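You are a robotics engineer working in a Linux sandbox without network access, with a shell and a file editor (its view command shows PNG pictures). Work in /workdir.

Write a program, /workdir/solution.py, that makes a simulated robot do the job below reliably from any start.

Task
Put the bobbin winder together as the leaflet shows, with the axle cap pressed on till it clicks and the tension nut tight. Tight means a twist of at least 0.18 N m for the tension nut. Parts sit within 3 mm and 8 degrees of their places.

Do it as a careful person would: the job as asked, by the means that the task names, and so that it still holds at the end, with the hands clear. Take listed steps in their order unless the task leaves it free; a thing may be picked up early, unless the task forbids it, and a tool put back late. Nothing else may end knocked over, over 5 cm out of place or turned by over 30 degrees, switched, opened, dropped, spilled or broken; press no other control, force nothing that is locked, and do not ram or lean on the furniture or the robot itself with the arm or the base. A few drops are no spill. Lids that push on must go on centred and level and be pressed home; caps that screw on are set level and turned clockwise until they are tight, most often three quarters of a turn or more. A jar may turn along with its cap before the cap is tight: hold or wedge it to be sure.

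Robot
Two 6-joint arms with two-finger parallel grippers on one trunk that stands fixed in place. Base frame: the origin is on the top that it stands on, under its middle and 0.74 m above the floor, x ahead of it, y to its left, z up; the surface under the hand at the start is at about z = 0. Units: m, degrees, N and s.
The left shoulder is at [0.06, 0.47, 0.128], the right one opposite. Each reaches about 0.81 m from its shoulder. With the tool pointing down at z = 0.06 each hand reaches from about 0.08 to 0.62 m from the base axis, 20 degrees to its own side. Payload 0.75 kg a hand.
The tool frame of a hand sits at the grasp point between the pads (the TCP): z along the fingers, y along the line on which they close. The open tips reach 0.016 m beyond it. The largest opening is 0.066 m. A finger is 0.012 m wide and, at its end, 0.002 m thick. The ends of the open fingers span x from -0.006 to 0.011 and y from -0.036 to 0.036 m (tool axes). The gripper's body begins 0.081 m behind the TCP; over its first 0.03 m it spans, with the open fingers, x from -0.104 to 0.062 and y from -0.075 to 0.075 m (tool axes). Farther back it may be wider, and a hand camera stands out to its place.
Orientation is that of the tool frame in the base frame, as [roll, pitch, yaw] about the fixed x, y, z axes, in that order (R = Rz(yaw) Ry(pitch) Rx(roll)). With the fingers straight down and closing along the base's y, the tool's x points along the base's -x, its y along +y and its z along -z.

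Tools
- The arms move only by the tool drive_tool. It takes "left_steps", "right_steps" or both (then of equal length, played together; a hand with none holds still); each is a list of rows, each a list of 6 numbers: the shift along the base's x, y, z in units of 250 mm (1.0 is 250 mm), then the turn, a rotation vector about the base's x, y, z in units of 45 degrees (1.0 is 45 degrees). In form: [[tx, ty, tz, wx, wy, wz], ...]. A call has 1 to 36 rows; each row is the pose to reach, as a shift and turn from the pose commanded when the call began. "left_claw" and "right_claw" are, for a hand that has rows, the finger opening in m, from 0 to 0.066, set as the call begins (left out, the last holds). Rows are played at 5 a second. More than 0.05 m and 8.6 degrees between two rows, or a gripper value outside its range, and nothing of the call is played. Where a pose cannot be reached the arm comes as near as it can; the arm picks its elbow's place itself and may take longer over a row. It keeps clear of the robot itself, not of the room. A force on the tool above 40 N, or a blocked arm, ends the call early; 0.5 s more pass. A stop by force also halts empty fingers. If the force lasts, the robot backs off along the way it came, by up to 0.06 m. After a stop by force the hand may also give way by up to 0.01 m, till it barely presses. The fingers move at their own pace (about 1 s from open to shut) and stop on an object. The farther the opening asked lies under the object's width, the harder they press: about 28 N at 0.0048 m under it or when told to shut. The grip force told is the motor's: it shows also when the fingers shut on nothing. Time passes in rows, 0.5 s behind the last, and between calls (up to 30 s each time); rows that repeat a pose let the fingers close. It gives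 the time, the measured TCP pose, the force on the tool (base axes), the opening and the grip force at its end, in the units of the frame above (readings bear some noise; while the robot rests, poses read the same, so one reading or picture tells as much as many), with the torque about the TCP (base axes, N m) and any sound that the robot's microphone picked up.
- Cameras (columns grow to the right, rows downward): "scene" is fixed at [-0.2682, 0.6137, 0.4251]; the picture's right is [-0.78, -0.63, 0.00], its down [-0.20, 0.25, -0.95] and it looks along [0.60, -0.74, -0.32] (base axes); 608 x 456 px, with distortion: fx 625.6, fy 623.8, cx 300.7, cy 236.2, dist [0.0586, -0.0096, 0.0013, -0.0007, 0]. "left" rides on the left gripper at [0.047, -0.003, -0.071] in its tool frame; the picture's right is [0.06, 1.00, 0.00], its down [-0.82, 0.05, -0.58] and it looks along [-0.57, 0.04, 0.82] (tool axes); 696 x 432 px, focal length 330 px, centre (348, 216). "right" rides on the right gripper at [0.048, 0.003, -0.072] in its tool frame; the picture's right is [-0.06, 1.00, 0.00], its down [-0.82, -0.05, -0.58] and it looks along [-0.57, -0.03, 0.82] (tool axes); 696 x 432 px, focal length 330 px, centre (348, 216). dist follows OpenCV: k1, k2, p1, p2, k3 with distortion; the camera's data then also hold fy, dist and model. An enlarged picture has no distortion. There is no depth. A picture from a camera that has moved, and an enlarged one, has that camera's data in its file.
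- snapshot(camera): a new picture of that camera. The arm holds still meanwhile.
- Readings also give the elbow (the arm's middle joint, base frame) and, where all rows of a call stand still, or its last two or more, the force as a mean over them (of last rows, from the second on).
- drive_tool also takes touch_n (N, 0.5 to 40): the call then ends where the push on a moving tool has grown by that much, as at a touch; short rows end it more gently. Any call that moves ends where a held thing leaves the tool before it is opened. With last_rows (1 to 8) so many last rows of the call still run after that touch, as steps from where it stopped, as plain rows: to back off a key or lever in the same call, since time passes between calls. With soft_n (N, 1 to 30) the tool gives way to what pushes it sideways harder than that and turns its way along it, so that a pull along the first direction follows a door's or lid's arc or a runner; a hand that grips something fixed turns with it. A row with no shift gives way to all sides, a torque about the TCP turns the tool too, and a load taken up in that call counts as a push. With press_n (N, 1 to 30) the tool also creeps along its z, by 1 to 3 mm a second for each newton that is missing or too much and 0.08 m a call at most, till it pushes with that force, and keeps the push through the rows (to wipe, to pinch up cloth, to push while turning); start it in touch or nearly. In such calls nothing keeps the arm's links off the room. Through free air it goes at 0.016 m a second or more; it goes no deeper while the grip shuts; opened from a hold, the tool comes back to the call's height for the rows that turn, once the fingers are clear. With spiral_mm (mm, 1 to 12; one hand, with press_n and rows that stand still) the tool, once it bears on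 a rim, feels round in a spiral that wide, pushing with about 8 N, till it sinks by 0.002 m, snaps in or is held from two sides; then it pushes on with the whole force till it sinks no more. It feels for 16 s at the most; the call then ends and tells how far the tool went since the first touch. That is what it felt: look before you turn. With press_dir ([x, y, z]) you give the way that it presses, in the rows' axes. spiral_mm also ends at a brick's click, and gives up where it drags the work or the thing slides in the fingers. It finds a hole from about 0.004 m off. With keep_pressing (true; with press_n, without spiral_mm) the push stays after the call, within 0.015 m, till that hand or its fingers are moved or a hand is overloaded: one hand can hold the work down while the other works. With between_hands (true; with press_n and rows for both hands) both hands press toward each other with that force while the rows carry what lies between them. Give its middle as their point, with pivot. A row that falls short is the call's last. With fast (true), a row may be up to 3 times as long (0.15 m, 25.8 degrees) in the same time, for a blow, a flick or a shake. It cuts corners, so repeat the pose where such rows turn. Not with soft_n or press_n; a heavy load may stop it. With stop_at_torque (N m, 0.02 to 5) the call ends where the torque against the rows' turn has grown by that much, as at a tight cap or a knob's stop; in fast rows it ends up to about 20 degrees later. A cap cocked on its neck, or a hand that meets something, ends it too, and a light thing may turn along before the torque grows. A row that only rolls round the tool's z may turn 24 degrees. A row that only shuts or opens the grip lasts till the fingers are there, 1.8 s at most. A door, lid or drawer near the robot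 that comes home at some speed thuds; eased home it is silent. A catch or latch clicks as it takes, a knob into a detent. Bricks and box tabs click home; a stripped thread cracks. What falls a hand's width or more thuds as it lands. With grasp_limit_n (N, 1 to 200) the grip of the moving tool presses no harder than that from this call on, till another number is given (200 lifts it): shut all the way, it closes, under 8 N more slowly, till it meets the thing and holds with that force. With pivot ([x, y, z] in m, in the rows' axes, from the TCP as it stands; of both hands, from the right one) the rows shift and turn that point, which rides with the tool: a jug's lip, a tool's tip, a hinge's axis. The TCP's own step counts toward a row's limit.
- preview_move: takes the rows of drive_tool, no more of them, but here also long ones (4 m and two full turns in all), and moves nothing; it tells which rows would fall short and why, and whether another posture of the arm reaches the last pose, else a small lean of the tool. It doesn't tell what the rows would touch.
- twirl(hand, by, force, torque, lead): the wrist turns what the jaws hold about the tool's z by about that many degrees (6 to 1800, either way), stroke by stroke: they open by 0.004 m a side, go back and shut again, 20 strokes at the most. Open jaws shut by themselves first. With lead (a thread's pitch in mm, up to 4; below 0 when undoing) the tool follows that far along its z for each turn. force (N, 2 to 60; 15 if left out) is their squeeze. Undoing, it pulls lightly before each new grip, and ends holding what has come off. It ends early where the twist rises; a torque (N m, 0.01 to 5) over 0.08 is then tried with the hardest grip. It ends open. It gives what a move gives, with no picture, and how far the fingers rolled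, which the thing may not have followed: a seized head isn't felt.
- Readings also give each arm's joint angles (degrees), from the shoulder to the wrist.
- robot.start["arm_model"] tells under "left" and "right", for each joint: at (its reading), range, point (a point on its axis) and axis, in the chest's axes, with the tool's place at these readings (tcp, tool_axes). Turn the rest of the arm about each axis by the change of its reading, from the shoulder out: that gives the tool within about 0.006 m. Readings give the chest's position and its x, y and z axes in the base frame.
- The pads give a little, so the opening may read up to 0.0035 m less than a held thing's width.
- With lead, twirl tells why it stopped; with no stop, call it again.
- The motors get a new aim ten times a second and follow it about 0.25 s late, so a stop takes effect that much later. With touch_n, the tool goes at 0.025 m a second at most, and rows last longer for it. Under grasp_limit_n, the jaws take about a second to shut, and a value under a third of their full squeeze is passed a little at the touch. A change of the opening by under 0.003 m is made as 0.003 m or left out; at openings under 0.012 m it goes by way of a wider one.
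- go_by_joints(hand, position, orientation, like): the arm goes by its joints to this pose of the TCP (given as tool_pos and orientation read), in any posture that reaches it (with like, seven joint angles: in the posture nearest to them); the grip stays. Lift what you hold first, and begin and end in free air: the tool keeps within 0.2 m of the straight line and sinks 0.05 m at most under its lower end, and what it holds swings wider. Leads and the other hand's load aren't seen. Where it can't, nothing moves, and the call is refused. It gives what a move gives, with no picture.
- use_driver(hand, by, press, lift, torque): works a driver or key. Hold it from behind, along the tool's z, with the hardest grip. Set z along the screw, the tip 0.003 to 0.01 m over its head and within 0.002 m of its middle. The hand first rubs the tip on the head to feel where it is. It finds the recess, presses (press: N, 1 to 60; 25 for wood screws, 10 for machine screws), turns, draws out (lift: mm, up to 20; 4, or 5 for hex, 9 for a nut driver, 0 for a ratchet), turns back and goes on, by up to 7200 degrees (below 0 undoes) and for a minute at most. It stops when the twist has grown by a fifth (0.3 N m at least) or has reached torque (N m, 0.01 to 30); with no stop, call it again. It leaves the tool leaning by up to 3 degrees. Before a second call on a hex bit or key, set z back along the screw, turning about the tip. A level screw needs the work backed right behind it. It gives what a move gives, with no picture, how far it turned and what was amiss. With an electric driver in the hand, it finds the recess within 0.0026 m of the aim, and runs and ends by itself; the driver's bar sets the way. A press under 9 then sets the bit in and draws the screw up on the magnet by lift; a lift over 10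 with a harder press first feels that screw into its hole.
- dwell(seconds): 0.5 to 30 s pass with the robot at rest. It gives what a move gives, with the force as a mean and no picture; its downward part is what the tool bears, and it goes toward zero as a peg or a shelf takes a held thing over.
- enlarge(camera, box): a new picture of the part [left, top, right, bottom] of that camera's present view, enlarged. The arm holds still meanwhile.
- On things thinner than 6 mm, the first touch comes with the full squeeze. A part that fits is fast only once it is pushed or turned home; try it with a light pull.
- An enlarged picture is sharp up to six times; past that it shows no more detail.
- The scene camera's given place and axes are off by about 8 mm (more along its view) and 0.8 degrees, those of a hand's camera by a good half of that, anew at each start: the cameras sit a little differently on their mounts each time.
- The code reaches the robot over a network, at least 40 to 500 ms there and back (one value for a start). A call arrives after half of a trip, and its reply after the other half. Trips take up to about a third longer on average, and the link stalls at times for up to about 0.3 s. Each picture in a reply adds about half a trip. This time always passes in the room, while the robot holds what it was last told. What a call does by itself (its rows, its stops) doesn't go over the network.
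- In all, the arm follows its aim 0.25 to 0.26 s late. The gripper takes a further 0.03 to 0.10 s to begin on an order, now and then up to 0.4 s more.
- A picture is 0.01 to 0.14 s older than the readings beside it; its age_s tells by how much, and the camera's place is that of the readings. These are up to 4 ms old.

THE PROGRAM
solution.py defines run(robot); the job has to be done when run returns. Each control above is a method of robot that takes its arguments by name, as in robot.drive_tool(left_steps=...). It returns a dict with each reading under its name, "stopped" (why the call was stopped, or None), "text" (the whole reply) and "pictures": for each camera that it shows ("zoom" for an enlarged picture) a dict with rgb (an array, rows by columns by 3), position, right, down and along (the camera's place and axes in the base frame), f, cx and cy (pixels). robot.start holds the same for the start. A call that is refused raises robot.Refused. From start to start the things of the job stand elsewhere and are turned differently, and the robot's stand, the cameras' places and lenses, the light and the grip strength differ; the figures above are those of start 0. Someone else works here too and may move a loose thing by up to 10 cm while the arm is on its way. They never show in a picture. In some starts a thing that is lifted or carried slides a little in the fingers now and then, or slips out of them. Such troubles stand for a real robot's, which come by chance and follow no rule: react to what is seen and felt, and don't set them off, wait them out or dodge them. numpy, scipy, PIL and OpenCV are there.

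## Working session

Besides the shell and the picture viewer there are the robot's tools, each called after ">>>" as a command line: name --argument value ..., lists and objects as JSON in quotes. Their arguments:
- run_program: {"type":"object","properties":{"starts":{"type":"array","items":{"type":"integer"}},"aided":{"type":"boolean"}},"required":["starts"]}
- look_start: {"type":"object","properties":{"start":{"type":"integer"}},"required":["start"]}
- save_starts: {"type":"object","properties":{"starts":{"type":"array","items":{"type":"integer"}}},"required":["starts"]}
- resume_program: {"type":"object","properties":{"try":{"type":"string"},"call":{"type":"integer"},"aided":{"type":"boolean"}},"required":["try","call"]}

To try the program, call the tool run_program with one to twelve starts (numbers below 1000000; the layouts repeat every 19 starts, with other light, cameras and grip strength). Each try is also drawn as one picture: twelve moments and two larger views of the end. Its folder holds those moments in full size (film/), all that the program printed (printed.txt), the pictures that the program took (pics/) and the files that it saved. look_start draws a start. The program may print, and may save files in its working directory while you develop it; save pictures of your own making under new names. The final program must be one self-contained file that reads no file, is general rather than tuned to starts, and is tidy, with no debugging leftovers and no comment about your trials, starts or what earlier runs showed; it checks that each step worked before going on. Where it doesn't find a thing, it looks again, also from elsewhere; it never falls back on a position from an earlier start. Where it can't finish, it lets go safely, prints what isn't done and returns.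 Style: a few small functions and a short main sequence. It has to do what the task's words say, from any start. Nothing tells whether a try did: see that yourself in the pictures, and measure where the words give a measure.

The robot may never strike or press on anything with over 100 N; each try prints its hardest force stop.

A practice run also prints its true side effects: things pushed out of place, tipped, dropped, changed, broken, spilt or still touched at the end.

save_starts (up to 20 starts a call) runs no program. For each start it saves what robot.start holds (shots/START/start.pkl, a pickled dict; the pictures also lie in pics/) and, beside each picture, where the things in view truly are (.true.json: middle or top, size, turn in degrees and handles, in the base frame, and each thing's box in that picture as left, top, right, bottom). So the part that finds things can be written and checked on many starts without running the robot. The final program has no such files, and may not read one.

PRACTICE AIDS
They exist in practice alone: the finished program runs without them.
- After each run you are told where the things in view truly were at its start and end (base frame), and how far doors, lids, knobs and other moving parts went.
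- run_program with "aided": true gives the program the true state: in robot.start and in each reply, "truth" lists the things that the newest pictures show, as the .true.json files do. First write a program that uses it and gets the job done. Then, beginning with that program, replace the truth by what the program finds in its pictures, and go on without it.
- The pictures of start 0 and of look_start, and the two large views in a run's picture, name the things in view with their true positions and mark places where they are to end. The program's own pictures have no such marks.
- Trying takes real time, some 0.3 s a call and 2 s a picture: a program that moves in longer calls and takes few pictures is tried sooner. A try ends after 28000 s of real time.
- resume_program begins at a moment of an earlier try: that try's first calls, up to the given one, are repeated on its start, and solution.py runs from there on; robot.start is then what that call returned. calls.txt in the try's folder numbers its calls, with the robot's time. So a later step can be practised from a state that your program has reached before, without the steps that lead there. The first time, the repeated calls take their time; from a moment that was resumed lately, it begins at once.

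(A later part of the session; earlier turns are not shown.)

```bash
cd /workdir; cat src/d_arm.py
```

```text
# ---------------------------------------------------------------- the arms

JOINTS = [0, 1, 3, 4, 5, 6]
PLAY = np.radians([0.22, 0.62, 0.4, 0.12, 0.08, 0.28])  # how far each joint trails its aim
LEAST_MOVE = np.radians(0.08)
MOST_INWARD = 76.5  # the first joint's turn at which the arm would come too near the trunk
LONGEST_REACH = 0.588  # from shoulder to wrist
OPEN = 0.066


class Trouble(Exception):
    """A step did not work out."""


def turn_between(axis, a, b):
    """The turn about the axis, in radians, that brings a nearest to b."""
    return np.arctan2(axis @ np.cross(a, b), a @ b - (a @ axis) * (b @ axis))


class Chain:
    """The kinematics of an arm, from the model that the robot gives."""

    def __init__(self, model, chest):
        self.rest, self.limits = np.radians(model["at"])[JOINTS], np.radians(model["range"])[JOINTS]
        self.points, self.axes = carry(chest, model["point"])[JOINTS], unit(np.array(model["axis"])[JOINTS])
        self.tool = frame(Rotation.from_matrix(np.transpose(model["tool_axes"])).as_matrix(), carry(chest, model["tcp"]))
        self.shoulder, self.elbow, self.wrist = self.points[[1, 2, 4]]
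        self.wrist_in_tool = carry(inverse(self.tool), self.wrist)

    def link(self, joints, count):
        """How the link behind so many joints has moved from its rest."""
        motion = np.eye(4)
        for point, axis, change in list(zip(self.points, self.axes, joints - self.rest))[:count]:
            rotation = spin(axis * change)
            motion = motion @ frame(rotation, point - rotation @ point)
        return motion

    def pose(self, joints):
        return self.link(joints, 6) @ self.tool

    def solve(self, pose):
        """The joint angles for a pose, elbow up and wrist bent down; out of reach, the arm is stretched."""
        axes, upper, fore = self.axes, self.elbow - self.shoulder, self.wrist - self.elbow
        reach, change = carry(pose, self.wrist_in_tool) - self.shoulder, np.zeros(6)
        change[0] = turn_between(axes[0], upper + fore, reach)
        cosine = (reach @ reach - upper @ upper - fore @ fore) / (2 * np.linalg.norm(upper) * np.linalg.norm(fore))
        change[2] = np.arccos(np.clip(cosine, -1, 1)) - turn_between(axes[2], upper, fore)
        change[1] = turn_between(axes[1], upper + spin(axes[2] * change[2]) @ fore, reach @ spin(axes[0] * change[0]))
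        hand = self.link(self.rest + change, 3)[:3, :3].T @ pose[:3, :3] @ self.tool[:3, :3].T
        outward = axes[5] * np.sign(axes[5] @ self.tool[:3, 2])
        change[4] = np.radians(angle(fore, hand @ outward)) - turn_between(axes[4], fore, outward)
        change[3] = turn_between(axes[3], spin(axes[4] * change[4]) @ outward, hand @ outward)
        roll = (spin(axes[3] * change[3]) @ spin(axes[4] * change[4])).T @ hand
        change[5] = turn_between(axes[5], axes[4], roll @ axes[4])
        return (self.rest + change + np.pi) % (2 * np.pi) - np.pi


class Arm:
    """One arm with its hand and camera. Poses are true ones: the readings put right by offsets."""

    def __init__(self, robot, name):
        self.robot, self.name, self.side = robot, name, 1 if name == "left" else -1
        self.chain = Chain(robot.start["arm_model"][name], frame(position=robot.start["chest position"]))
        self.offsets, self.lag = np.zeros(6), np.zeros(6)
        self.load = self.held = None  # the part in the fingers, and its pose in the tool frame
        self.sounds = []
        self.note(robot.start)
        self.command = frame(turn_onto(self.pose[:3, 2], -Z) @ self.pose[:3, :3], self.pose[:3, 3])
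        self.sag = self.chain.solve(self.command) - self.joints
        self.lens = robot.start["pictures"][name]
        self.told_mount = inverse(self.pose) @ camera_pose(self.lens)
        self.mount = self.measured_mount(self.lens)

    def measured_mount(self, picture):
        """The camera's pose in the tool frame, from where it sees the open fingers."""
        for _ in range(3):
            view = View(picture, camera_pose(picture))
            fingers = fit_fingers(view, view.camera @ inverse(self.told_mount), self.gap)
            if fingers.share > 0.6:
                return inverse(fingers.pose) @ view.camera
            self.follow(self.route([shifted(self.pose, 0.03 * self.side * Y)]))
            picture = self.robot.snapshot(camera=self.name)["pictures"][self.name]
        raise Trouble(f"the {self.name} camera does not make out the fingers")

    def note(self, reply):
        rotation = Rotation.from_euler("xyz", reply[f"{self.name}_orientation"], degrees=True).as_matrix()
        self.joints = self.chain.solve(frame(rotation, reply[f"{self.name}_tool_pos"]))
        self.gap, self.twist = reply[f"{self.name}_finger_gap"], reply[f"{self.name}_wrist_torque"][2]
        self.sounds.append(str(reply.get("heard", "")))
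        return reply

    @property
    def pose(self):
        return self.pose_at(self.joints)

    def pose_at(self, joints):
        return self.chain.pose(joints + self.offsets)

    def joints_for(self, pose):
        return self.chain.solve(pose) - self.offsets

    def strain(self, pose):
        """0 for a pose well within the arm's range, 1 at its limit and more beyond it."""
        joints = self.joints_for(pose)
        to_limits = np.degrees(np.minimum(joints - self.chain.limits[:, 0], self.chain.limits[:, 1] - joints))
        to_limits[0] = MOST_INWARD - np.degrees(joints[0])
        reach = np.linalg.norm(carry(pose, self.chain.wrist_in_tool) - self.chain.shoulder)
        elbow_out = self.side * (carry(self.chain.link(joints, 2), self.chain.elbow) - self.chain.shoulder)[1]
        return max(0, *(1 - (to_limits - [1.5, 5, 5, 15, 4, 15]) / 6), 1 + (reach - LONGEST_REACH) / 0.03, elbow_out / 0.03)

    def within_reach(self, pose):
        """The pose, drawn in toward the shoulder if it lies too far out."""
        out = carry(pose, self.chain.wrist_in_tool) - self.chain.shoulder
        beyond = np.linalg.norm(out[:2]) - np.sqrt((LONGEST_REACH - 3 * MM) ** 2 - out[2] ** 2)
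        return shifted(pose, -max(beyond, 0) * unit(out * [1, 1, 0]))

    def view_of(self, picture):
        self.joints = self.chain.solve(camera_pose(picture) @ inverse(self.told_mount))
        return View(picture, self.pose @ self.mount, self.pose, self.gap)

    def look(self):
        return self.view_of(self.robot.snapshot(camera=self.name)["pictures"][self.name])

    def look_at(self, point, reach):
        """An enlarged picture of all within reach of the point."""
        wide = View(self.lens, self.pose @ self.mount)
        half = wide.size / 2 * np.clip(2 * reach * wide.f / wide.depth(point) / wide.size[1], 0.2, 1)
        middle = np.clip(wide.pixels(point), half, wide.size - half)
        box = np.r_[middle - half, middle + half].round().astype(int).tolist()
        return self.view_of(self.robot.enlarge(camera=self.name, box=box)["pictures"]["zoom"])

    def send(self, aims, **options):
        """Plays rows of joint angles. Each joint ends short of its command by its sag and its lag."""
        poses = [self.chain.pose(aim + self.sag) for aim in aims]
        first = difference(self.command, poses[0])
        count = int(max(np.linalg.norm(first[:3]) / 0.045, np.linalg.norm(first[3:]) / 0.14)) + 1
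        rows = [first * k / count for k in range(1, count)] + [difference(self.command, pose) for pose in poses]
        rows = (rows / np.repeat([0.25, np.pi / 4], 3)).tolist()
        try:
            reply = self.note(self.robot.drive_tool(**{f"{self.name}_steps": rows}, **options))
        except self.robot.Refused as refusal:
            raise Trouble(f"a move of the {self.name} arm was refused: {refusal}") from refusal
        self.command = self.chain.pose(self.joints + self.sag) if reply["stopped"] else poses[-1]
        self.lag = self.chain.solve(self.command) - self.sag - self.joints
        return reply

    def drive(self, path, free=True, **options):
        """Leads each joint along the path by its play. With free, nothing is touched, so the sag shows."""
        before, lag, aims = self.joints, self.lag, []
        for last, joints in zip([before, *path], path):
            lag = np.where(abs(joints - last) > LEAST_MOVE, np.sign(joints - last) * PLAY, lag)
            aims.append(joints + lag)
        reply = self.send(aims, **options)
        if free and not reply["stopped"]:
            way = abs(self.joints - before)
            sagged = (self.lag - lag) * (1 - np.exp(-0.5 * (way > np.radians(0.03)) - way.max() / 0.1))
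            self.sag, self.lag = self.sag + sagged, self.lag - sagged
        return reply

    def follow(self, path, **options):
        for start in range(0, len(path), 30):
            stopped = self.drive(path[start:start + 30], **options)["stopped"]
            if stopped:
                raise Trouble(f"the {self.name} arm was stopped: {stopped}")

    def route(self, poses, step=0.03):
        """Rows of joint angles that take the hand straight from pose to pose, turning as its joints allow."""
        rows = [self.joints]
        for pose in poses:
            first, change = rows[-1], self.joints_for(pose) - rows[-1]
            probes = [self.pose_at(first + share * change) for share in np.linspace(0, 1, 5)]
            start, shift = probes[0][:3, 3], pose[:3, 3] - probes[0][:3, 3]
            turning = 4 * max(np.linalg.norm(difference(a, b)[3:]) for a, b in zip(probes, probes[1:]))
            count = int(max(np.linalg.norm(shift) / step, turning / 0.1)) + 1
            rows += [self.joints_for(frame(self.pose_at(first + share * change)[:3, :3], start + share * shift))
                     for share in np.arange(1, count + 1) / count]
        return rows[1:]

    def settle(self, pose, within, tries=6, step=0.015):
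        """Goes straight to the pose and corrects till it is within that distance; the height counts a third."""
        for _ in range(tries):
            if np.linalg.norm(difference(self.pose, pose) * [1, 1, 0.33, 0.03, 0.03, 0.01]) < within:
                break
            self.follow(self.route([pose], step))

    def lower(self, pose, step=3 * MM, **options):
        """Goes slowly to a pose where something may be in the way. Tells how far above it the hand stays."""
        path = self.route([pose], step)
        stopped = self.drive(path + path[-1:], free=False, **options)["stopped"]
        if stopped:
            raise Trouble(f"the {self.name} arm was stopped: {stopped}")
        return self.pose[2, 3] - pose[2, 3]

    @property
    def rolled(self):
        """How far the last joint is turned clockwise, in degrees."""
        return -self.side * np.degrees(self.joints[5] + self.lag[5])

    def roll(self, pose, to, **options):
        """Rolls the hand to this angle, the other joints keeping it at the pose. Tells why it was stopped, if it was."""
        aim = self.joints_for(pose)[:5]
        angles = -self.side * np.radians(np.linspace(self.rolled, to, int(abs(to - self.rolled) / 7.5) + 2)[1:])
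        for some in np.array_split(angles, len(angles) // 23 + 1):
            stopped = self.send([np.r_[aim, last] for last in some], **options)["stopped"]
            if stopped:
                return stopped
        return None

    def ease(self):
        """Takes back the push that the arm has built up against something."""
        aim = self.joints + np.clip(self.lag, -PLAY / 2, PLAY / 2)
        self.send([aim, aim])

    def rise(self, by, step=0.01):
        self.follow(self.route([self.within_reach(shifted(self.pose, by * Z))], step))

    def set_gap(self, gap):
        self.send([self.joints + self.lag] * 2, **{f"{self.name}_claw": float(min(gap, OPEN))})

    def grips(self, part):
        return -4 * MM < self.gap - part.width < 2.5 * MM
```

```bash
cd /workdir; cat src/e_bench.py src/f_survey.py src/g_find.py src/h_plan.py
```

```text
# ---------------------------------------------------------------- the room and the ways through it

CRUISE = 0.125  # the height of the fingertips, or of what they carry, on the way
MAST = [(0, 0, 0.05, 0, 0.08), (0, 0, 0.028, 0, 0.6)]
LEAFLET_GAP, LEAFLET_SLOPE = 0.015, 0.3  # it stands behind the board and leans away


@lru_cache
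def hand_points(gap):
    """Points all over the fingers, the gripper's body, the camera and the wrist, in the tool frame."""
    fingers = [(x, side * (gap / 2 / MM + y), 16 - up) for up in (0, 4, 8, 13, 19, 26, 33, 40, 50, 60, 72, 85) for side in (1, -1)
               for x in np.linspace(-1.8 - 0.36 * up, 7.8 + 0.2 * min(up, 40), 3 + up // 14)
               for y in np.linspace(0, min(1.6 + 0.437 * up, 30), 2 + (up > 20))]
    blocks = (((-40, 45), 75, (-111, -81)), ((-104, 0), 30, (-150, -81)), ((30, 95), 28, (-125, -68)), ((-45, 45), 45, (-240, -111)))
    body = [(x, y, z) for xs, half, zs in blocks for x in np.linspace(*xs, 5) for y in np.linspace(-half, half, 5) for z in np.linspace(*zs, 3)]
    return np.array(fingers + body) * MM


def part_drums(part, place):
    """Upright drums (x, y, radius, bottom, top) that make up a part at this place."""
    if angle(place[:3, 2], Z) > 15:
        x, y, z = carry(place, part.height / 2 * Z)
        return [(x, y, np.hypot(part.radius, part.height / 2), 0, z + part.radius)]
    x, y, z = place[:3, 3]
    drums = [(x, y, radius, z + bottom, z + top) for radius, bottom, top in part.drums]
    return drums + (part_drums(HANDLE, place @ frame(position=HANDLE_FOOT)) if part is WHEEL else [])


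def beside_plate(base, points):
    """How far the points lie outside the outline of the winder base's plate."""
    return (abs(carry(inverse(base), points))[..., :2] - PLATE[:2] / 2).max(-1)


class Bench:
    """The arms, and what is known of the board, the winder base and the parts."""

    def __init__(self, robot):
        self.arms = [Arm(robot, "left"), Arm(robot, "right")]
        self.board = self.base = None
        self.loose, self.fitted, self.pegs = {}, [], []

    def seat(self, part):
        return self.base @ frame(position=part.pin.foot + part.seat * Z)

    def places(self):
        return [*self.loose.items(), *((part, self.seat(part)) for part in self.fitted)]

    def drums(self, without=None):
        drums = MAST + self.pegs
        for pin in PINS:
            x, y, z = carry(self.base, pin.foot)
            drums += [(x, y, pin.radius, z, z + pin.top), (x, y, pin.collar, z, z + pin.seat)]
        return drums + [drum for part, place in self.places() if part is not without for drum in part_drums(part, place)]

    def level(self, points):
        """The height of the table, the board or the plate under the points."""
        on_board = (abs(carry(inverse(self.board), points))[..., :2] < BOARD[:2] / 2).all(-1)
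        return np.where(beside_plate(self.base, points) < 0, PLATE_TOP, on_board * BOARD[2])

    def clearance(self, tool, gap, drums):
        """How far the hand keeps from these drums, the plate, the leaflet and whatever lies beside the board."""
        points, (x, y, radius, _, top) = carry(tool, hand_points(round(gap, 3))), np.transpose(drums)[..., None]
        to_drums = np.maximum(np.hypot(points[:, 0] - x, points[:, 1] - y) - radius, points[:, 2] - top)
        high = points[points[:, 2] > carry(tool, TIP)[2] + 0.015]
        to_plate = (abs(carry(inverse(self.base), points) + PLATE[2] * Z) - PLATE * [0.5, 0.5, 1]).max(1)
        ahead, beside, up = carry(inverse(self.board), high).T
        to_leaflet = np.maximum(BOARD[0] / 2 + LEAFLET_GAP + LEAFLET_SLOPE * up - ahead, abs(beside) - 0.24)
        to_clutter = np.maximum(BOARD[1] / 2 + 0.09 - abs(beside), up - 0.12)
        over_plate = self.level(carry(tool, TIP)) == PLATE_TOP
        return min(to_drums.min(), to_leaflet.min(), to_clutter.min(), np.inf if over_plate else to_plate.min())

    def path_to(self, arm, goal):
        """Rows of joint angles that take the hand up, across and down to the goal."""
        def cruising(pose):
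            lowest = min(carry(pose, TIP)[2], (pose @ arm.held)[2, 3] if arm.load else np.inf)
            return arm.within_reach(shifted(pose, max(CRUISE - lowest, 0) * Z))

        def trouble_on(path):
            poses = [arm.pose_at(joints) for joints in path[::2]]
            return (max(0.02 - min(self.clearance(pose, arm.gap, MAST) for pose in poses), 0)
                    + 0.01 * max(max(map(arm.strain, poses)) - 1, 0) + 1e-5 * len(path))

        start, end, goal = cruising(arm.pose), cruising(goal), arm.within_reach(goal)
        ways = [[start, end, goal]]
        for x, y in ((0.27, 0.2), (0.24, 0.1), (0.32, 0.28)):
            hub = (x, arm.side * y, max(start[2, 3], end[2, 3]))
            ways.append([start, frame(start[:3, :3], hub), frame(end[:3, :3], hub), end, goal])
        return arm.route(ways[0]) if self.board is None else min(map(arm.route, ways), key=trouble_on)

    def park(self, arm):
        goal = frame(pointing_down(-90 * arm.side), (0.3, 0.36 * arm.side, 0.26))
        if np.linalg.norm(difference(arm.pose, goal)[:3]) > 0.03:
            arm.follow(self.path_to(arm, goal))

    def travel(self, arm, goal):
        """Takes the other hand out of the way and this one to the goal."""
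        self.park(self.arms[arm is self.arms[0]])
        arm.follow(self.path_to(arm, goal))

    def hidden_by(self, without=None):
        """A test for the points that the other parts hide."""
        places = self.places() + [(arm.load, arm.pose @ arm.held) for arm in self.arms if arm.load]
        drums = [drum for part, place in places if part is not without for drum in part_drums(part, place)]
        return lambda view, points: behind(points, view.eye, drums)


# ---------------------------------------------------------------- looking round

LOOKOUTS = ((0.34, 0.2, 30), (0.26, 0.2, 25), (0.32, 0.2, -5), (0.26, 0.2, -15))  # x, y to the arm's own side, lean
Sighting = namedtuple("Sighting", "arm joints base spread")  # the base's pose in the camera's frame


def good(found, share=0.6, count=60):
    return found.share >= share and found.count >= count


def look_round(bench, arm):
    """Pictures from high above the arm's half of the table, each with its joint angles."""
    shots = []
    for x, y, lean in LOOKOUTS:
        bench.travel(arm, frame(pointing_down(180, lean), (x, arm.side * y, 0.31)))
        shots.append((arm.look(), arm.joints))
    return shots


def vantage(arm, point, yaw, distance):
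    """A pose from which the camera sees the point above the fingers, facing about along yaw."""
    poses = []
    for aside, lean in product((0, 25, -25, 50, -50), (20, 10, 30, 0, -10)):
        axes = pointing_down(yaw + aside, lean)
        poses.append(frame(axes, point - axes @ (distance * turn(Y, -20) @ Z + arm.mount[:3, 3])))
    return min(poses, key=lambda pose: max(arm.strain(pose), 0.5))


def sighting_of(arm, joints, view, found):
    return [Sighting(arm, joints, inverse(view.camera) @ found.pose, found.spread)] if good(found, 0.7, 100) else []


def calibrate(bench, sightings):
    """Finds the joint offsets and camera tilts with which all sightings show the base level and in one place."""
    mounts = {arm: arm.mount for arm in bench.arms}
    start = upright(sightings[-1].arm.pose_at(sightings[-1].joints) @ sightings[-1].arm.mount @ sightings[-1].base)
    doubts = np.r_[np.radians([1.5, 0.7, 0.7, 2.5, 2.5, 2.5, 0.4, 0.4, 0.4] * 2), 0.05, 0.05, 0.2]
    noise = np.diag(np.repeat([0.5 * MM, np.radians(0.15)], 3) ** 2)
    weights = [np.linalg.inv(np.linalg.cholesky(sighting.spread + noise)) for sighting in sightings]

    def errors(unknowns):
        values = unknowns * doubts
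        for arm, own in zip(bench.arms, values[:18].reshape(2, 9)):
            arm.offsets, arm.mount = own[:6], turned(mounts[arm], spin(own[6:]), TIP)
        bench.base = frame(spin(values[20] * Z) @ start[:3, :3], (*(start[:2, 3] + values[18:20]), PLATE_TOP))
        return np.concatenate([unknowns] + [weight @ difference(bench.base, arm.pose_at(joints) @ arm.mount @ base)
                                            for weight, (arm, joints, base, _) in zip(weights, sightings)])

    left = errors(least_squares(errors, np.zeros(21), loss="soft_l1", f_scale=2.0).x)
    dbg("calib", len(sightings), F(np.degrees(bench.arms[0].offsets)), "|", F(np.degrees(bench.arms[1].offsets)), "| tilt", F(left[6:9] * .4), F(left[15:18] * .4), "rms", F(left[21:].std(), 2), F(abs(left[21:]).max()), "base", F(bench.base[:3, 3] * 1e3), F(heading(bench.base[:3, 0])))
    return left


def sight_base(bench, arm, shots):
    """Sightings of the base in these pictures and in closer ones from three sides."""
    for view, _ in sorted(shots, key=lambda shot: -(shot[0].teal > 0.12)[~shot[0].blind].sum()):
        found = find_base(view) if bench.base is None else fit_base([view], bench.base, 0.025, 5.0)
        if good(found, 0.7, 120):
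            bench.base = found.pose
            break
    if bench.base is None:
        return []
    sightings = [s for view, joints in shots for s in sighting_of(arm, joints, view, fit_base([view], bench.base, 0.015, 4.0))]
    for yaw in (-170, -90, -10):
        bench.travel(arm, vantage(arm, bench.base[:3, 3], arm.side * yaw, 0.23))
        view = arm.look()
        sightings += sighting_of(arm, arm.joints, view, fit_base([view], bench.base, 0.015, 4.0))
    return sightings


def survey(bench):
    """Calibrates both arms on the winder base and finds the board. Gives the pictures from above."""
    shots, sightings = {}, []
    for arm in bench.arms * 2:
        if sum(sighting.arm is arm for sighting in sightings) < 3:
            shots[arm] = look_round(bench, arm)
            sightings += sight_base(bench, arm, shots[arm])
    if not all(sum(sighting.arm is arm for sighting in sightings) >= 2 for arm in bench.arms):
        raise Trouble("the winder base was not found")
    calibrate(bench, sightings)
    for arm in bench.arms:
        for view, joints in shots[arm]:
            view.place(arm.pose_at(joints), arm.mount)
    views = [view for arm in bench.arms for view, _ in shots[arm]]
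    bench.board = upright(find_board(views, bench.base).pose)
    dbg("board", F(bench.board[:3, 3] * 1e3), F(heading(bench.board[:3, 0])))
    return views


# ---------------------------------------------------------------- measuring things from near by

def measure(bench, arm, part, guess, shift, tilt):
    """The part's pose from an enlarged picture, or None if it is not near the guess."""
    view = arm.look_at(carry(guess, part.height / 2 * Z), np.hypot(part.radius, part.height / 2) + 2 * np.max(shift))
    found = fit_part(view, part, guess, shift, tilt, bench.hidden_by(without=part))
    dbg("measure", part.name, "moved", F(difference(guess, found.pose)[:3] * 1e3), "tilt", F(angle(found.pose[:3, 2], Z)), "share", F(found.share, 2), found.count)
    if not good(found, 0.4, 30):
        return None
    return find_handle(view, found.pose) if part is WHEEL and arm.load is None else found.pose


def measure_base(bench, arm, pin):
    """Brings the base's pose up to date from a wide picture and a close one of the pin."""
    views = [arm.look(), arm.look_at(carry(bench.base, pin.foot + pin.top / 2 * Z), 0.06)]
    for shift, tilt in ((3 * MM, 0.4), (0.02, 1.0)):
        found = fit_base(views, bench.base, shift, (tilt, tilt, 10 * tilt), bench.fitted, bench.hidden_by())
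        dbg("base moved", F(difference(bench.base, found.pose)[:3] * 1e3), F(np.degrees(difference(bench.base, found.pose)[3:]), 2), "share", F(found.share, 2), found.count, "sd", F(np.sqrt(np.diag(found.spread))[:3] * 1e3, 2))
        if good(found):
            bench.base = found.pose
            return
    raise Trouble("the winder base is not where it was")


# ---------------------------------------------------------------- choosing how to take a part and where to put it

YAWS = np.arange(0, 360, 15)
LEANS = (0, 12, -12, 24, -24, 34, -34, 44, -44)
HOVER = 0.045
WIDE, AJAR = 0.02, 0.01  # how much wider than a part the fingers are before taking it and on leaving it
Plan = namedtuple("Plan", "effort arm yaw lean")


def spun(place, yaw):
    return place @ frame(turn(Z, yaw))


def grasp_pose(bench, part, place, yaw, lean):
    """The hand's pose for taking a part at this place; yaw and lean count in the part's own frame."""
    axes = pointing_down(yaw, lean)
    corner = 4.8 * MM * abs(axes[2, 0])
    bite = np.clip((part.grip - part.tips - corner) / -axes[2, 2], 0, 9 * MM)
    tool = place @ frame(axes, (part.tips + corner - bite * axes[2, 2]) * Z - axes @ (TIP - bite * Z))
    corners = carry(tool, [TIP + (x * 4.8 * MM, y * part.width / 2, 0) for x in (1, -1) for y in (1, -1)])
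    return shifted(tool, max((bench.level(corners) + 0.7 * MM - corners[:, 2]).max(), 0) * Z)


def effort(bench, arm, tool, gap, drums, rise):
    """How awkward a pose is that the hand comes down to from so high above it; infinite if it can't."""
    if abs(tool[2, 1]) > 0.25 or tool[2, 2] > -0.6:
        return np.inf
    strain = arm.strain(tool)
    if strain > 1 or arm.strain(shifted(tool, rise * Z)) > 1.1:
        return np.inf
    clearance = bench.clearance(tool, gap, drums)
    return strain ** 2 + 4 * max(1 - clearance / 0.012, 0) ** 2 if clearance > MM else np.inf


def taking_effort(bench, arm, part, place, yaw, lean):
    tool = grasp_pose(bench, part, place, yaw, lean)
    drums = bench.drums(without=part) + part_drums(part, place)[len(part.drums):]
    return effort(bench, arm, tool, min(part.width + WIDE, OPEN), drums, HOVER) + 0.1 * abs(arm.joints_for(tool)[5])


def leaving_effort(bench, arm, part, goal, held):
    """As effort, for leaving the held part at the goal. What lies right under the goal is no obstacle."""
    drums = [drum for drum in bench.drums(without=part) if np.hypot(*(drum[:2] - goal[:2, 3])) > MM]
    return effort(bench, arm, goal @ inverse(held), part.width + AJAR, drums, part.pin.top - part.seat + 5 * MM)


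def turning_cost(part, yaw):
    """The wheel is to have its handle where the leaflet shows it; the other parts are round."""
    return (part is WHEEL) * (yaw % 360 != 0) * (6 + abs(wrapped(yaw)) / 30)


def best_plan(bench, part, place, goal, turns=YAWS):
    """The easiest way for one hand to take a part from its place to the goal, or None if there is none."""
    best = Plan(np.inf, None, 0, 0)
    for lean, arm in product(LEANS, bench.arms):
        leaning = (lean / 20) ** 2 + 0.3 * (lean < 0)
        if leaning > best.effort:
            continue
        taking = [taking_effort(bench, arm, part, place, yaw, lean) for yaw in YAWS]
        if np.isfinite(taking).any():
            leaving = {yaw: leaving_effort(bench, arm, part, goal, inverse(grasp_pose(bench, part, goal, yaw, lean)) @ goal)
                       for yaw in YAWS}
            best = min([best] + [Plan(leaning + cost + leaving[(yaw + by) % 360] + turning_cost(part, by), arm, yaw, lean)
                                 for cost, yaw in zip(taking, YAWS) for by in turns], key=lambda plan: plan.effort)
    return best if best.arm else None


def best_turn(bench, arm, goal):
    """How to turn the held part at the goal so that the hand gets there with ease and sees much of the base."""
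    view = View(arm.lens, arm.pose @ arm.mount, arm.pose, arm.gap)

    def cost(yaw):
        tool = spun(goal, yaw) @ inverse(arm.held)
        view.place(shifted(tool, 0.1 * Z), arm.mount)
        seen = len(placed_outline(view, partial(base_outline, fitted=bench.fitted), bench.base)[0])
        return (leaving_effort(bench, arm, arm.load, spun(goal, yaw), arm.held) + turning_cost(arm.load, yaw)
                + 0.1 * abs(arm.joints_for(tool)[5] - arm.joints[5]) - seen / 150)

    least, yaw = min((cost(yaw), yaw) for yaw in YAWS)
    return yaw if np.isfinite(least) else None


def free_spots(bench, part):
    """Places on the board with room for the part and the fingers, those that both hands reach best first."""
    grid = carry(bench.board, list(product(np.arange(-0.12, 0.13, 0.03), np.arange(-0.24, 0.25, 0.03), [BOARD[2]])))
    x, y, radius, _, _ = np.transpose(bench.drums(without=part))[..., None]
    room = np.minimum((np.hypot(grid[:, 0] - x, grid[:, 1] - y) - radius).min(0), beside_plate(bench.base, grid))
    return [frame(position=spot) for spot in sorted(grid[room > part.radius + 0.025], key=lambda p: np.hypot(p[0] - 0.28, p[1]))]


def over_stud(bench, arm):
    """The upright hand with the nut on its roll axis and its fingertips just above the discs."""
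    return frame(pointing_down(-90 * arm.side), carry(bench.base, STUD.foot + (NUT.seat + 4 * MM + TIP[2]) * Z))


def base_shift(bench):
    """The least shift of the base, clear of the loose parts, that lets a hand stand upright over the stud."""
    x, y, radius, _, _ = np.transpose([drum for part, place in bench.loose.items() for drum in part_drums(part, place)] + MAST)
    corners = carry(bench.base, list(product((-0.1, 0.1), (-0.05, 0.05), [0])))

    def is_free(shift):
        gaps = [beside_plate(shifted(bench.base, share * shift), np.c_[x, y, 0 * x]) - radius for share in np.linspace(0, 1, 9)]
        on_board = (abs(carry(inverse(bench.board), corners + shift))[:, :2] < BOARD[:2] / 2).all()
        return on_board and (np.min(gaps, 0) >= np.minimum(gaps[0], 0.012)).all()

    def cost(shift):
        strain = min(arm.strain(shifted(over_stud(bench, arm), shift)) for arm in bench.arms)
        return np.linalg.norm(shift) + 0.02 * shift.any() + 0.15 * max(strain - 0.65, 0)

    shifts = np.array(list(product(np.arange(-16, 17), np.arange(-16, 17), [0]))) * 5 * MM
    return next(shift for shift in sorted(shifts, key=cost) if not shift.any() or is_free(shift))
```

```bash
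cd /workdir; cat src/i_work.py src/j_steps.py; echo ------; cat truthp.py; echo -----; cat main_aided.py | tail -40
```

```text
# ---------------------------------------------------------------- taking parts and fitting them

TIGHT = 0.18  # N m
STROKE = 155  # the hand rolls this far to either side


def in_hand(bench, arm):
    """Measures anew how the part lies in the fingers."""
    part = arm.load
    for shift, tilt in ((2.5 * MM, 4.0), (5 * MM, 15.0)) if arm.grips(part) else ():
        pose = measure(bench, arm, part, arm.pose @ arm.held, shift, tilt)
        if pose is not None:
            arm.held = inverse(arm.pose) @ pose
            dbg("in hand", F(arm.held[:3, 3] * 1e3), "axis", F(np.degrees(arm.held[:2, 2])), "gap", F(arm.gap * 1e3))
            return
    raise Trouble(f"the {part.name} is not in the fingers as it was")


def take(bench, part, plan):
    """Comes down on the part, looking twice on the way, and lifts it."""
    arm = plan.arm

    def grasp(above=0.0):
        return shifted(grasp_pose(bench, part, bench.loose[part], plan.yaw, plan.lean), above * Z)

    def look_again(shift):
        pose = measure(bench, arm, part, bench.loose.pop(part), shift, 3.0)
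        if pose is None:
            raise Trouble(f"the {part.name} is not where it was")
        bench.loose[part] = upright(pose) if angle(pose[:3, 2], Z) < 8 else pose

    arm.set_gap(part.width + WIDE)
    bench.travel(arm, grasp(HOVER))
    look_again(np.array([6, 6, 4]) * MM)
    arm.follow(arm.route([grasp(0.025), grasp(5 * MM)], 0.012))
    look_again(2 * MM)
    arm.settle(grasp(), 0.9 * MM)
    dbg("at grasp", F(difference(grasp(), arm.pose)[:3] * 1e3))
    place = bench.loose.pop(part)
    arm.load, arm.held = part, inverse(arm.pose) @ place
    arm.held[1, 3] = 0
    arm.set_gap(0)
    if not arm.grips(part):
        raise Trouble(f"the fingers missed the {part.name}")
    arm.rise(0.03, 0.006)
    if BOARD[2] + 5 * MM < place[2, 3] < PLATE_TOP - 5 * MM:
        bench.pegs.append((*place[:2, 3], 0.007, 0, place[2, 3] + 0.012))
    in_hand(bench, arm)


def let_go(arm, width):
    arm.ease()
    arm.load = None
    arm.set_gap(width + AJAR)
    arm.rise(0.05)


def set_down(bench, arm, spot):
    """Leaves what the hand holds on a free spot. Tells whether the hand could get there."""
    part, yaw = arm.load, best_turn(bench, arm, spot)
    if yaw is None:
        return False
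    tool = spun(spot, yaw) @ inverse(arm.held)
    tool = shifted(tool, max(spot[2, 3] + 2 * MM - carry(tool, TIP)[2], 0) * Z)
    bench.travel(arm, shifted(tool, 0.03 * Z))
    arm.lower(tool)
    let_go(arm, part.width)
    bench.loose[part] = spun(spot, yaw)
    return True


def slip_on(bench, arm):
    """Brings the held part over its pin, feels for the pin's tip and slides the part down it."""
    part, top = arm.load, arm.load.pin.top
    yaw = best_turn(bench, arm, bench.seat(part))
    if yaw is None:
        raise Trouble(f"the {part.name} lies badly in the fingers")

    def at(height):
        return spun(bench.seat(part), yaw) @ frame(position=(height - part.seat) * Z) @ inverse(arm.held)

    bench.travel(arm, at(top + 0.07))
    in_hand(bench, arm)
    measure_base(bench, arm, part.pin)
    arm.follow(arm.route([at(top + 0.025), at(top + 6 * MM)], 0.012))
    for _ in range(6):
        in_hand(bench, arm)
        arm.settle(at(top + 2.5 * MM), 0.6 * MM)
        dbg("over pin", F(difference(at(top + 2.5 * MM), arm.pose)[:3] * 1e3))
        short = arm.lower(at(top - 6 * MM))
        dbg("lowered", F(difference(at(top - 6 * MM), arm.pose)[:3] * 1e3))
        if short < 3 * MM:
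            short = arm.lower(at(NUT_START if part is NUT else part.seat + max(0.5 * MM - part.tips, 0)), 5 * MM)
            dbg("seated short", F(short * 1e3))
            return let_go(arm, part.width)
        arm.follow(arm.route([at(top + 6 * MM)], 4 * MM))
    raise Trouble(f"the {part.name} does not go onto its pin")


def sits(bench, arm, part, height):
    """Whether the part is on its pin at this height. If it is seen to be otherwise, it counts as loose."""
    seat = shifted(bench.seat(part), (height - part.seat) * Z)
    arm.set_gap(OPEN)
    for aside in (None, 70, -70):
        if aside:
            bench.travel(arm, vantage(arm, seat[:3, 3], heading(arm.pose[:3, 0]) + aside, 0.17))
            measure_base(bench, arm, part.pin)
        pose = measure(bench, arm, part, seat, 2.5 * MM, 4.0)
        if pose is not None:
            off = difference(seat, pose)[:3]
            if np.hypot(*off[:2]) < 2.5 * MM and abs(off[2]) < 2.5 * MM and angle(pose[:3, 2], Z) < 6:
                return True
            bench.loose[part] = pose
    return False


def clicked(arm):
    return any("snap" in sound or "click" in sound for sound in arm.sounds)


def press_cap(bench, arm, axes):
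    """Presses on the cap with the shut fingertips, harder and harder till it clicks."""
    def at(above):
        return frame(axes, carry(bench.seat(CAP), (CAP.height + above) * Z) - axes @ TIP)

    arm.set_gap(0)
    bench.travel(arm, at(0.03))
    arm.settle(at(7 * MM), 0.8 * MM)
    for depth in (5, 11, 17, 24, 32):
        reply = arm.drive(arm.route([at(-depth * MM)], 3 * MM), free=False)
        dbg("press", depth, F(difference(at(0), arm.pose)[:3] * 1e3), reply[arm.name + "_ft_force"], reply.get("heard"))
        if clicked(arm) or reply["stopped"]:
            break
    arm.ease()
    arm.rise(0.05)
    return clicked(arm)


def is_tight(arm, pose, idle):
    """Turns the gripped nut on in small steps and tells whether its twist passes the mark."""
    for _ in range(10):
        arm.roll(pose, arm.rolled + 2)
        dbg("twist", F(arm.twist - idle, 2), F(arm.gap * 1e3))
        if arm.twist - idle > TIGHT + 0.03:
            return True
    return False


def screw_down(bench):
    """Turns the nut clockwise, stroke by stroke, till it is tight."""
    arm = min(bench.arms, key=lambda arm: arm.strain(over_stud(bench, arm)))
    arm.set_gap(NUT.width + 0.012)
    bench.travel(arm, shifted(over_stud(bench, arm), 0.07 * Z))
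    measure_base(bench, arm, STUD)
    pose, idle = over_stud(bench, arm), []
    arm.follow(arm.route([shifted(pose, 0.025 * Z), shifted(pose, 4 * MM * Z)], 0.012))
    arm.settle(pose, MM)
    for _ in range(12):
        arm.roll(pose, -STROKE)
        idle.append(-arm.twist)
        arm.set_gap(0)
        if not arm.grips(NUT):
            break
        dbg("stroke", F(difference(pose, arm.pose)[:3] * 1e3), F(idle[-1], 2), F(arm.gap * 1e3))
        if arm.roll(pose, STROKE - 15, stop_at_torque=0.12) and is_tight(arm, pose, np.median(idle)):
            let_go(arm, NUT.width)
            return arm
        arm.set_gap(NUT.width + 0.012)
    let_go(arm, NUT.width)
    raise Trouble("the tension nut does not come tight")


def slide_base(bench):
    """Slides the base by its short pin if no hand could stand upright over the stud."""
    for _ in range(3):
        shift, place = base_shift(bench), bench.seat(KNOB)
        plan = best_plan(bench, KNOB, place, shifted(place, shift), turns=[0]) if shift.any() else None
        if plan is None:
            return
        dbg("SLIDE", F(shift * 1e3), plan.arm.name, plan.yaw, plan.lean)
        arm = plan.arm

        def grasp(above=0.0):
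            return shifted(grasp_pose(bench, KNOB, bench.seat(KNOB), plan.yaw, plan.lean), above * Z)

        arm.set_gap(KNOB.width + WIDE)
        bench.travel(arm, grasp(0.09))
        measure_base(bench, arm, STUB)
        arm.follow(arm.route([grasp(0.025), grasp(4 * MM)], 0.012))
        arm.settle(grasp(), MM)
        arm.set_gap(0)
        start = arm.pose
        path = arm.route([shifted(start, shift)], 4 * MM)
        arm.follow(path + path[-1:], free=False)
        bench.base = shifted(bench.base, difference(start, arm.pose)[:3] * [1, 1, 0])
        let_go(arm, KNOB.width + AJAR)
        bench.travel(arm, grasp(0.09))
        measure_base(bench, arm, STUB)


# ---------------------------------------------------------------- the steps of the leaflet

def bring_near(bench, part):
    """Sets the part down where one hand can take it on to its pin."""
    for spot in free_spots(bench, part):
        plan = best_plan(bench, part, spot, bench.seat(part)) and best_plan(bench, part, bench.loose[part], spot)
        if plan:
            dbg("RELAY", part.name, F(spot[:3, 3] * 1e3))
            take(bench, part, plan)
            if set_down(bench, plan.arm, spot):
                return
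    raise Trouble(f"no hand can take the {part.name}")


def put_on(bench, part):
    """One try to get the part into its place. Tells whether it is there."""
    if part not in bench.loose:
        look_for(bench, part)
    plan = best_plan(bench, part, bench.loose[part], bench.seat(part))
    if plan is None:
        bring_near(bench, part)
        return False
    dbg("PLAN", part.name, plan.arm.name, plan.yaw, plan.lean, F(plan.effort))
    take(bench, part, plan)
    slip_on(bench, plan.arm)
    axes = plan.arm.pose[:3, :3]
    if not sits(bench, plan.arm, part, NUT_START if part is NUT else part.seat):
        return False
    bench.loose.pop(part, None)
    bench.fitted.append(part)
    if part is CAP and not press_cap(bench, plan.arm, axes):
        print("the axle cap did not click")
    if part is NUT:
        sits(bench, screw_down(bench), NUT, NUT.seat)
    return True


def free_hands(bench):
    """Sets down what is still held and lifts the hands clear."""
    for arm in bench.arms:
        if arm.load and arm.gap > 2 * MM:
            any(set_down(bench, arm, spot) for spot in free_spots(bench, arm.load))
        if arm.gap < OPEN - 5 * MM:
            let_go(arm, arm.gap)


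def fit_on(bench, part):
    for _ in range(6):
        try:
            if put_on(bench, part):
                return
        except Trouble as trouble:
            print(f"{trouble}; trying again")
            free_hands(bench)
    raise Trouble(f"the {part.name} is not in its place")

------
_NAMES = dict(zip(PARTS, ('tyred spindle', 'crank wheel', 'axle cap', 'tension disc', 'tension disc', 'tension nut', 'brass bobbin', 'spool felt', 'thread spool')))
def truth_places(bench, parts, since=0):
    T = {}
    for c in _LOG[since:]:
        for t in c[2].get('truth', []):
            T[t['name'] + (str(round(t['centre'][1], 2)) if t['name'] == 'tension disc' else '')] = t
    shift = bench.base[:3, 3] - T['winder base']['centre']
    for part in parts:
        ts = sorted((t for t in T.values() if t['name'] == _NAMES[part]), key=lambda t: t['centre'][1])
        if part in (DISC, UPPER_DISC):
            others = [p[:2, 3] for q, p in bench.places() if q in (DISC, UPPER_DISC)]
            ts = [t for t in ts if all(np.hypot(*(np.array(t['centre']) + shift)[:2] - o) > 0.01 for o in others)]
        if not ts: raise Trouble('no truth for ' + part.name)
        t = ts[0]
        dbg('truth', t)
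        R = turn(Z, t['yaw'])
        if t['tilt'] > 5:
            edge = np.sign(t['centre'][1]) * Y
            R = turn(np.cross(Z, edge), t['tilt'])
        bench.loose[part] = frame(R, (*(np.array(t['centre']) + shift)[:2], t['foot_top_z'][0])) if t['tilt'] <= 5 else frame(R, np.array(t['centre']) + shift * [1, 1, 0] - R @ Z * part.height / 2)
def look_for(bench, part):
    n = len(_LOG)
    for arm in bench.arms: look_round(bench, arm)
    truth_places(bench, [part], n)


-----
_NAMES = dict(zip(PARTS, ('tyred spindle', 'crank wheel', 'axle cap', 'tension disc', 'tension disc', 'tension nut', 'brass bobbin', 'spool felt', 'thread spool')))
def truth_places(bench, parts, since=0):
    T = {}
    for c in _LOG[since:]:
        for t in c[2].get('truth', []):
            T[t['name'] + (str(round(t['centre'][1], 2)) if t['name'] == 'tension disc' else '')] = t
    shift = bench.base[:3, 3] - T['winder base']['centre']
    for part in parts:
        ts = sorted((t for t in T.values() if t['name'] == _NAMES[part]), key=lambda t: t['centre'][1])
        if part in (DISC, UPPER_DISC):
            others = [p[:2, 3] for q, p in bench.places() if q in (DISC, UPPER_DISC)]
            ts = [t for t in ts if all(np.hypot(*(np.array(t['centre']) + shift)[:2] - o) > 0.01 for o in others)]
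        if not ts: raise Trouble('no truth for ' + part.name)
        t = ts[0]
        dbg('truth', t)
        R = turn(Z, t['yaw'])
        if t['tilt'] > 5:
            edge = np.sign(t['centre'][1]) * Y
            R = turn(np.cross(Z, edge), t['tilt'])
        bench.loose[part] = frame(R, (*(np.array(t['centre']) + shift)[:2], t['foot_top_z'][0])) if t['tilt'] <= 5 else frame(R, np.array(t['centre']) + shift * [1, 1, 0] - R @ Z * part.height / 2)
def look_for(bench, part):
    n = len(_LOG)
    for arm in bench.arms: look_round(bench, arm)
    truth_places(bench, [part], n)


def run(robot):
    bench = Bench(robot)
    survey(bench)
    truth_places(bench, PARTS)
    slide_base(bench)
    for part in PARTS:
        fit_on(bench, part)
    for arm in bench.arms: bench.park(arm)
    print('DONE')
```

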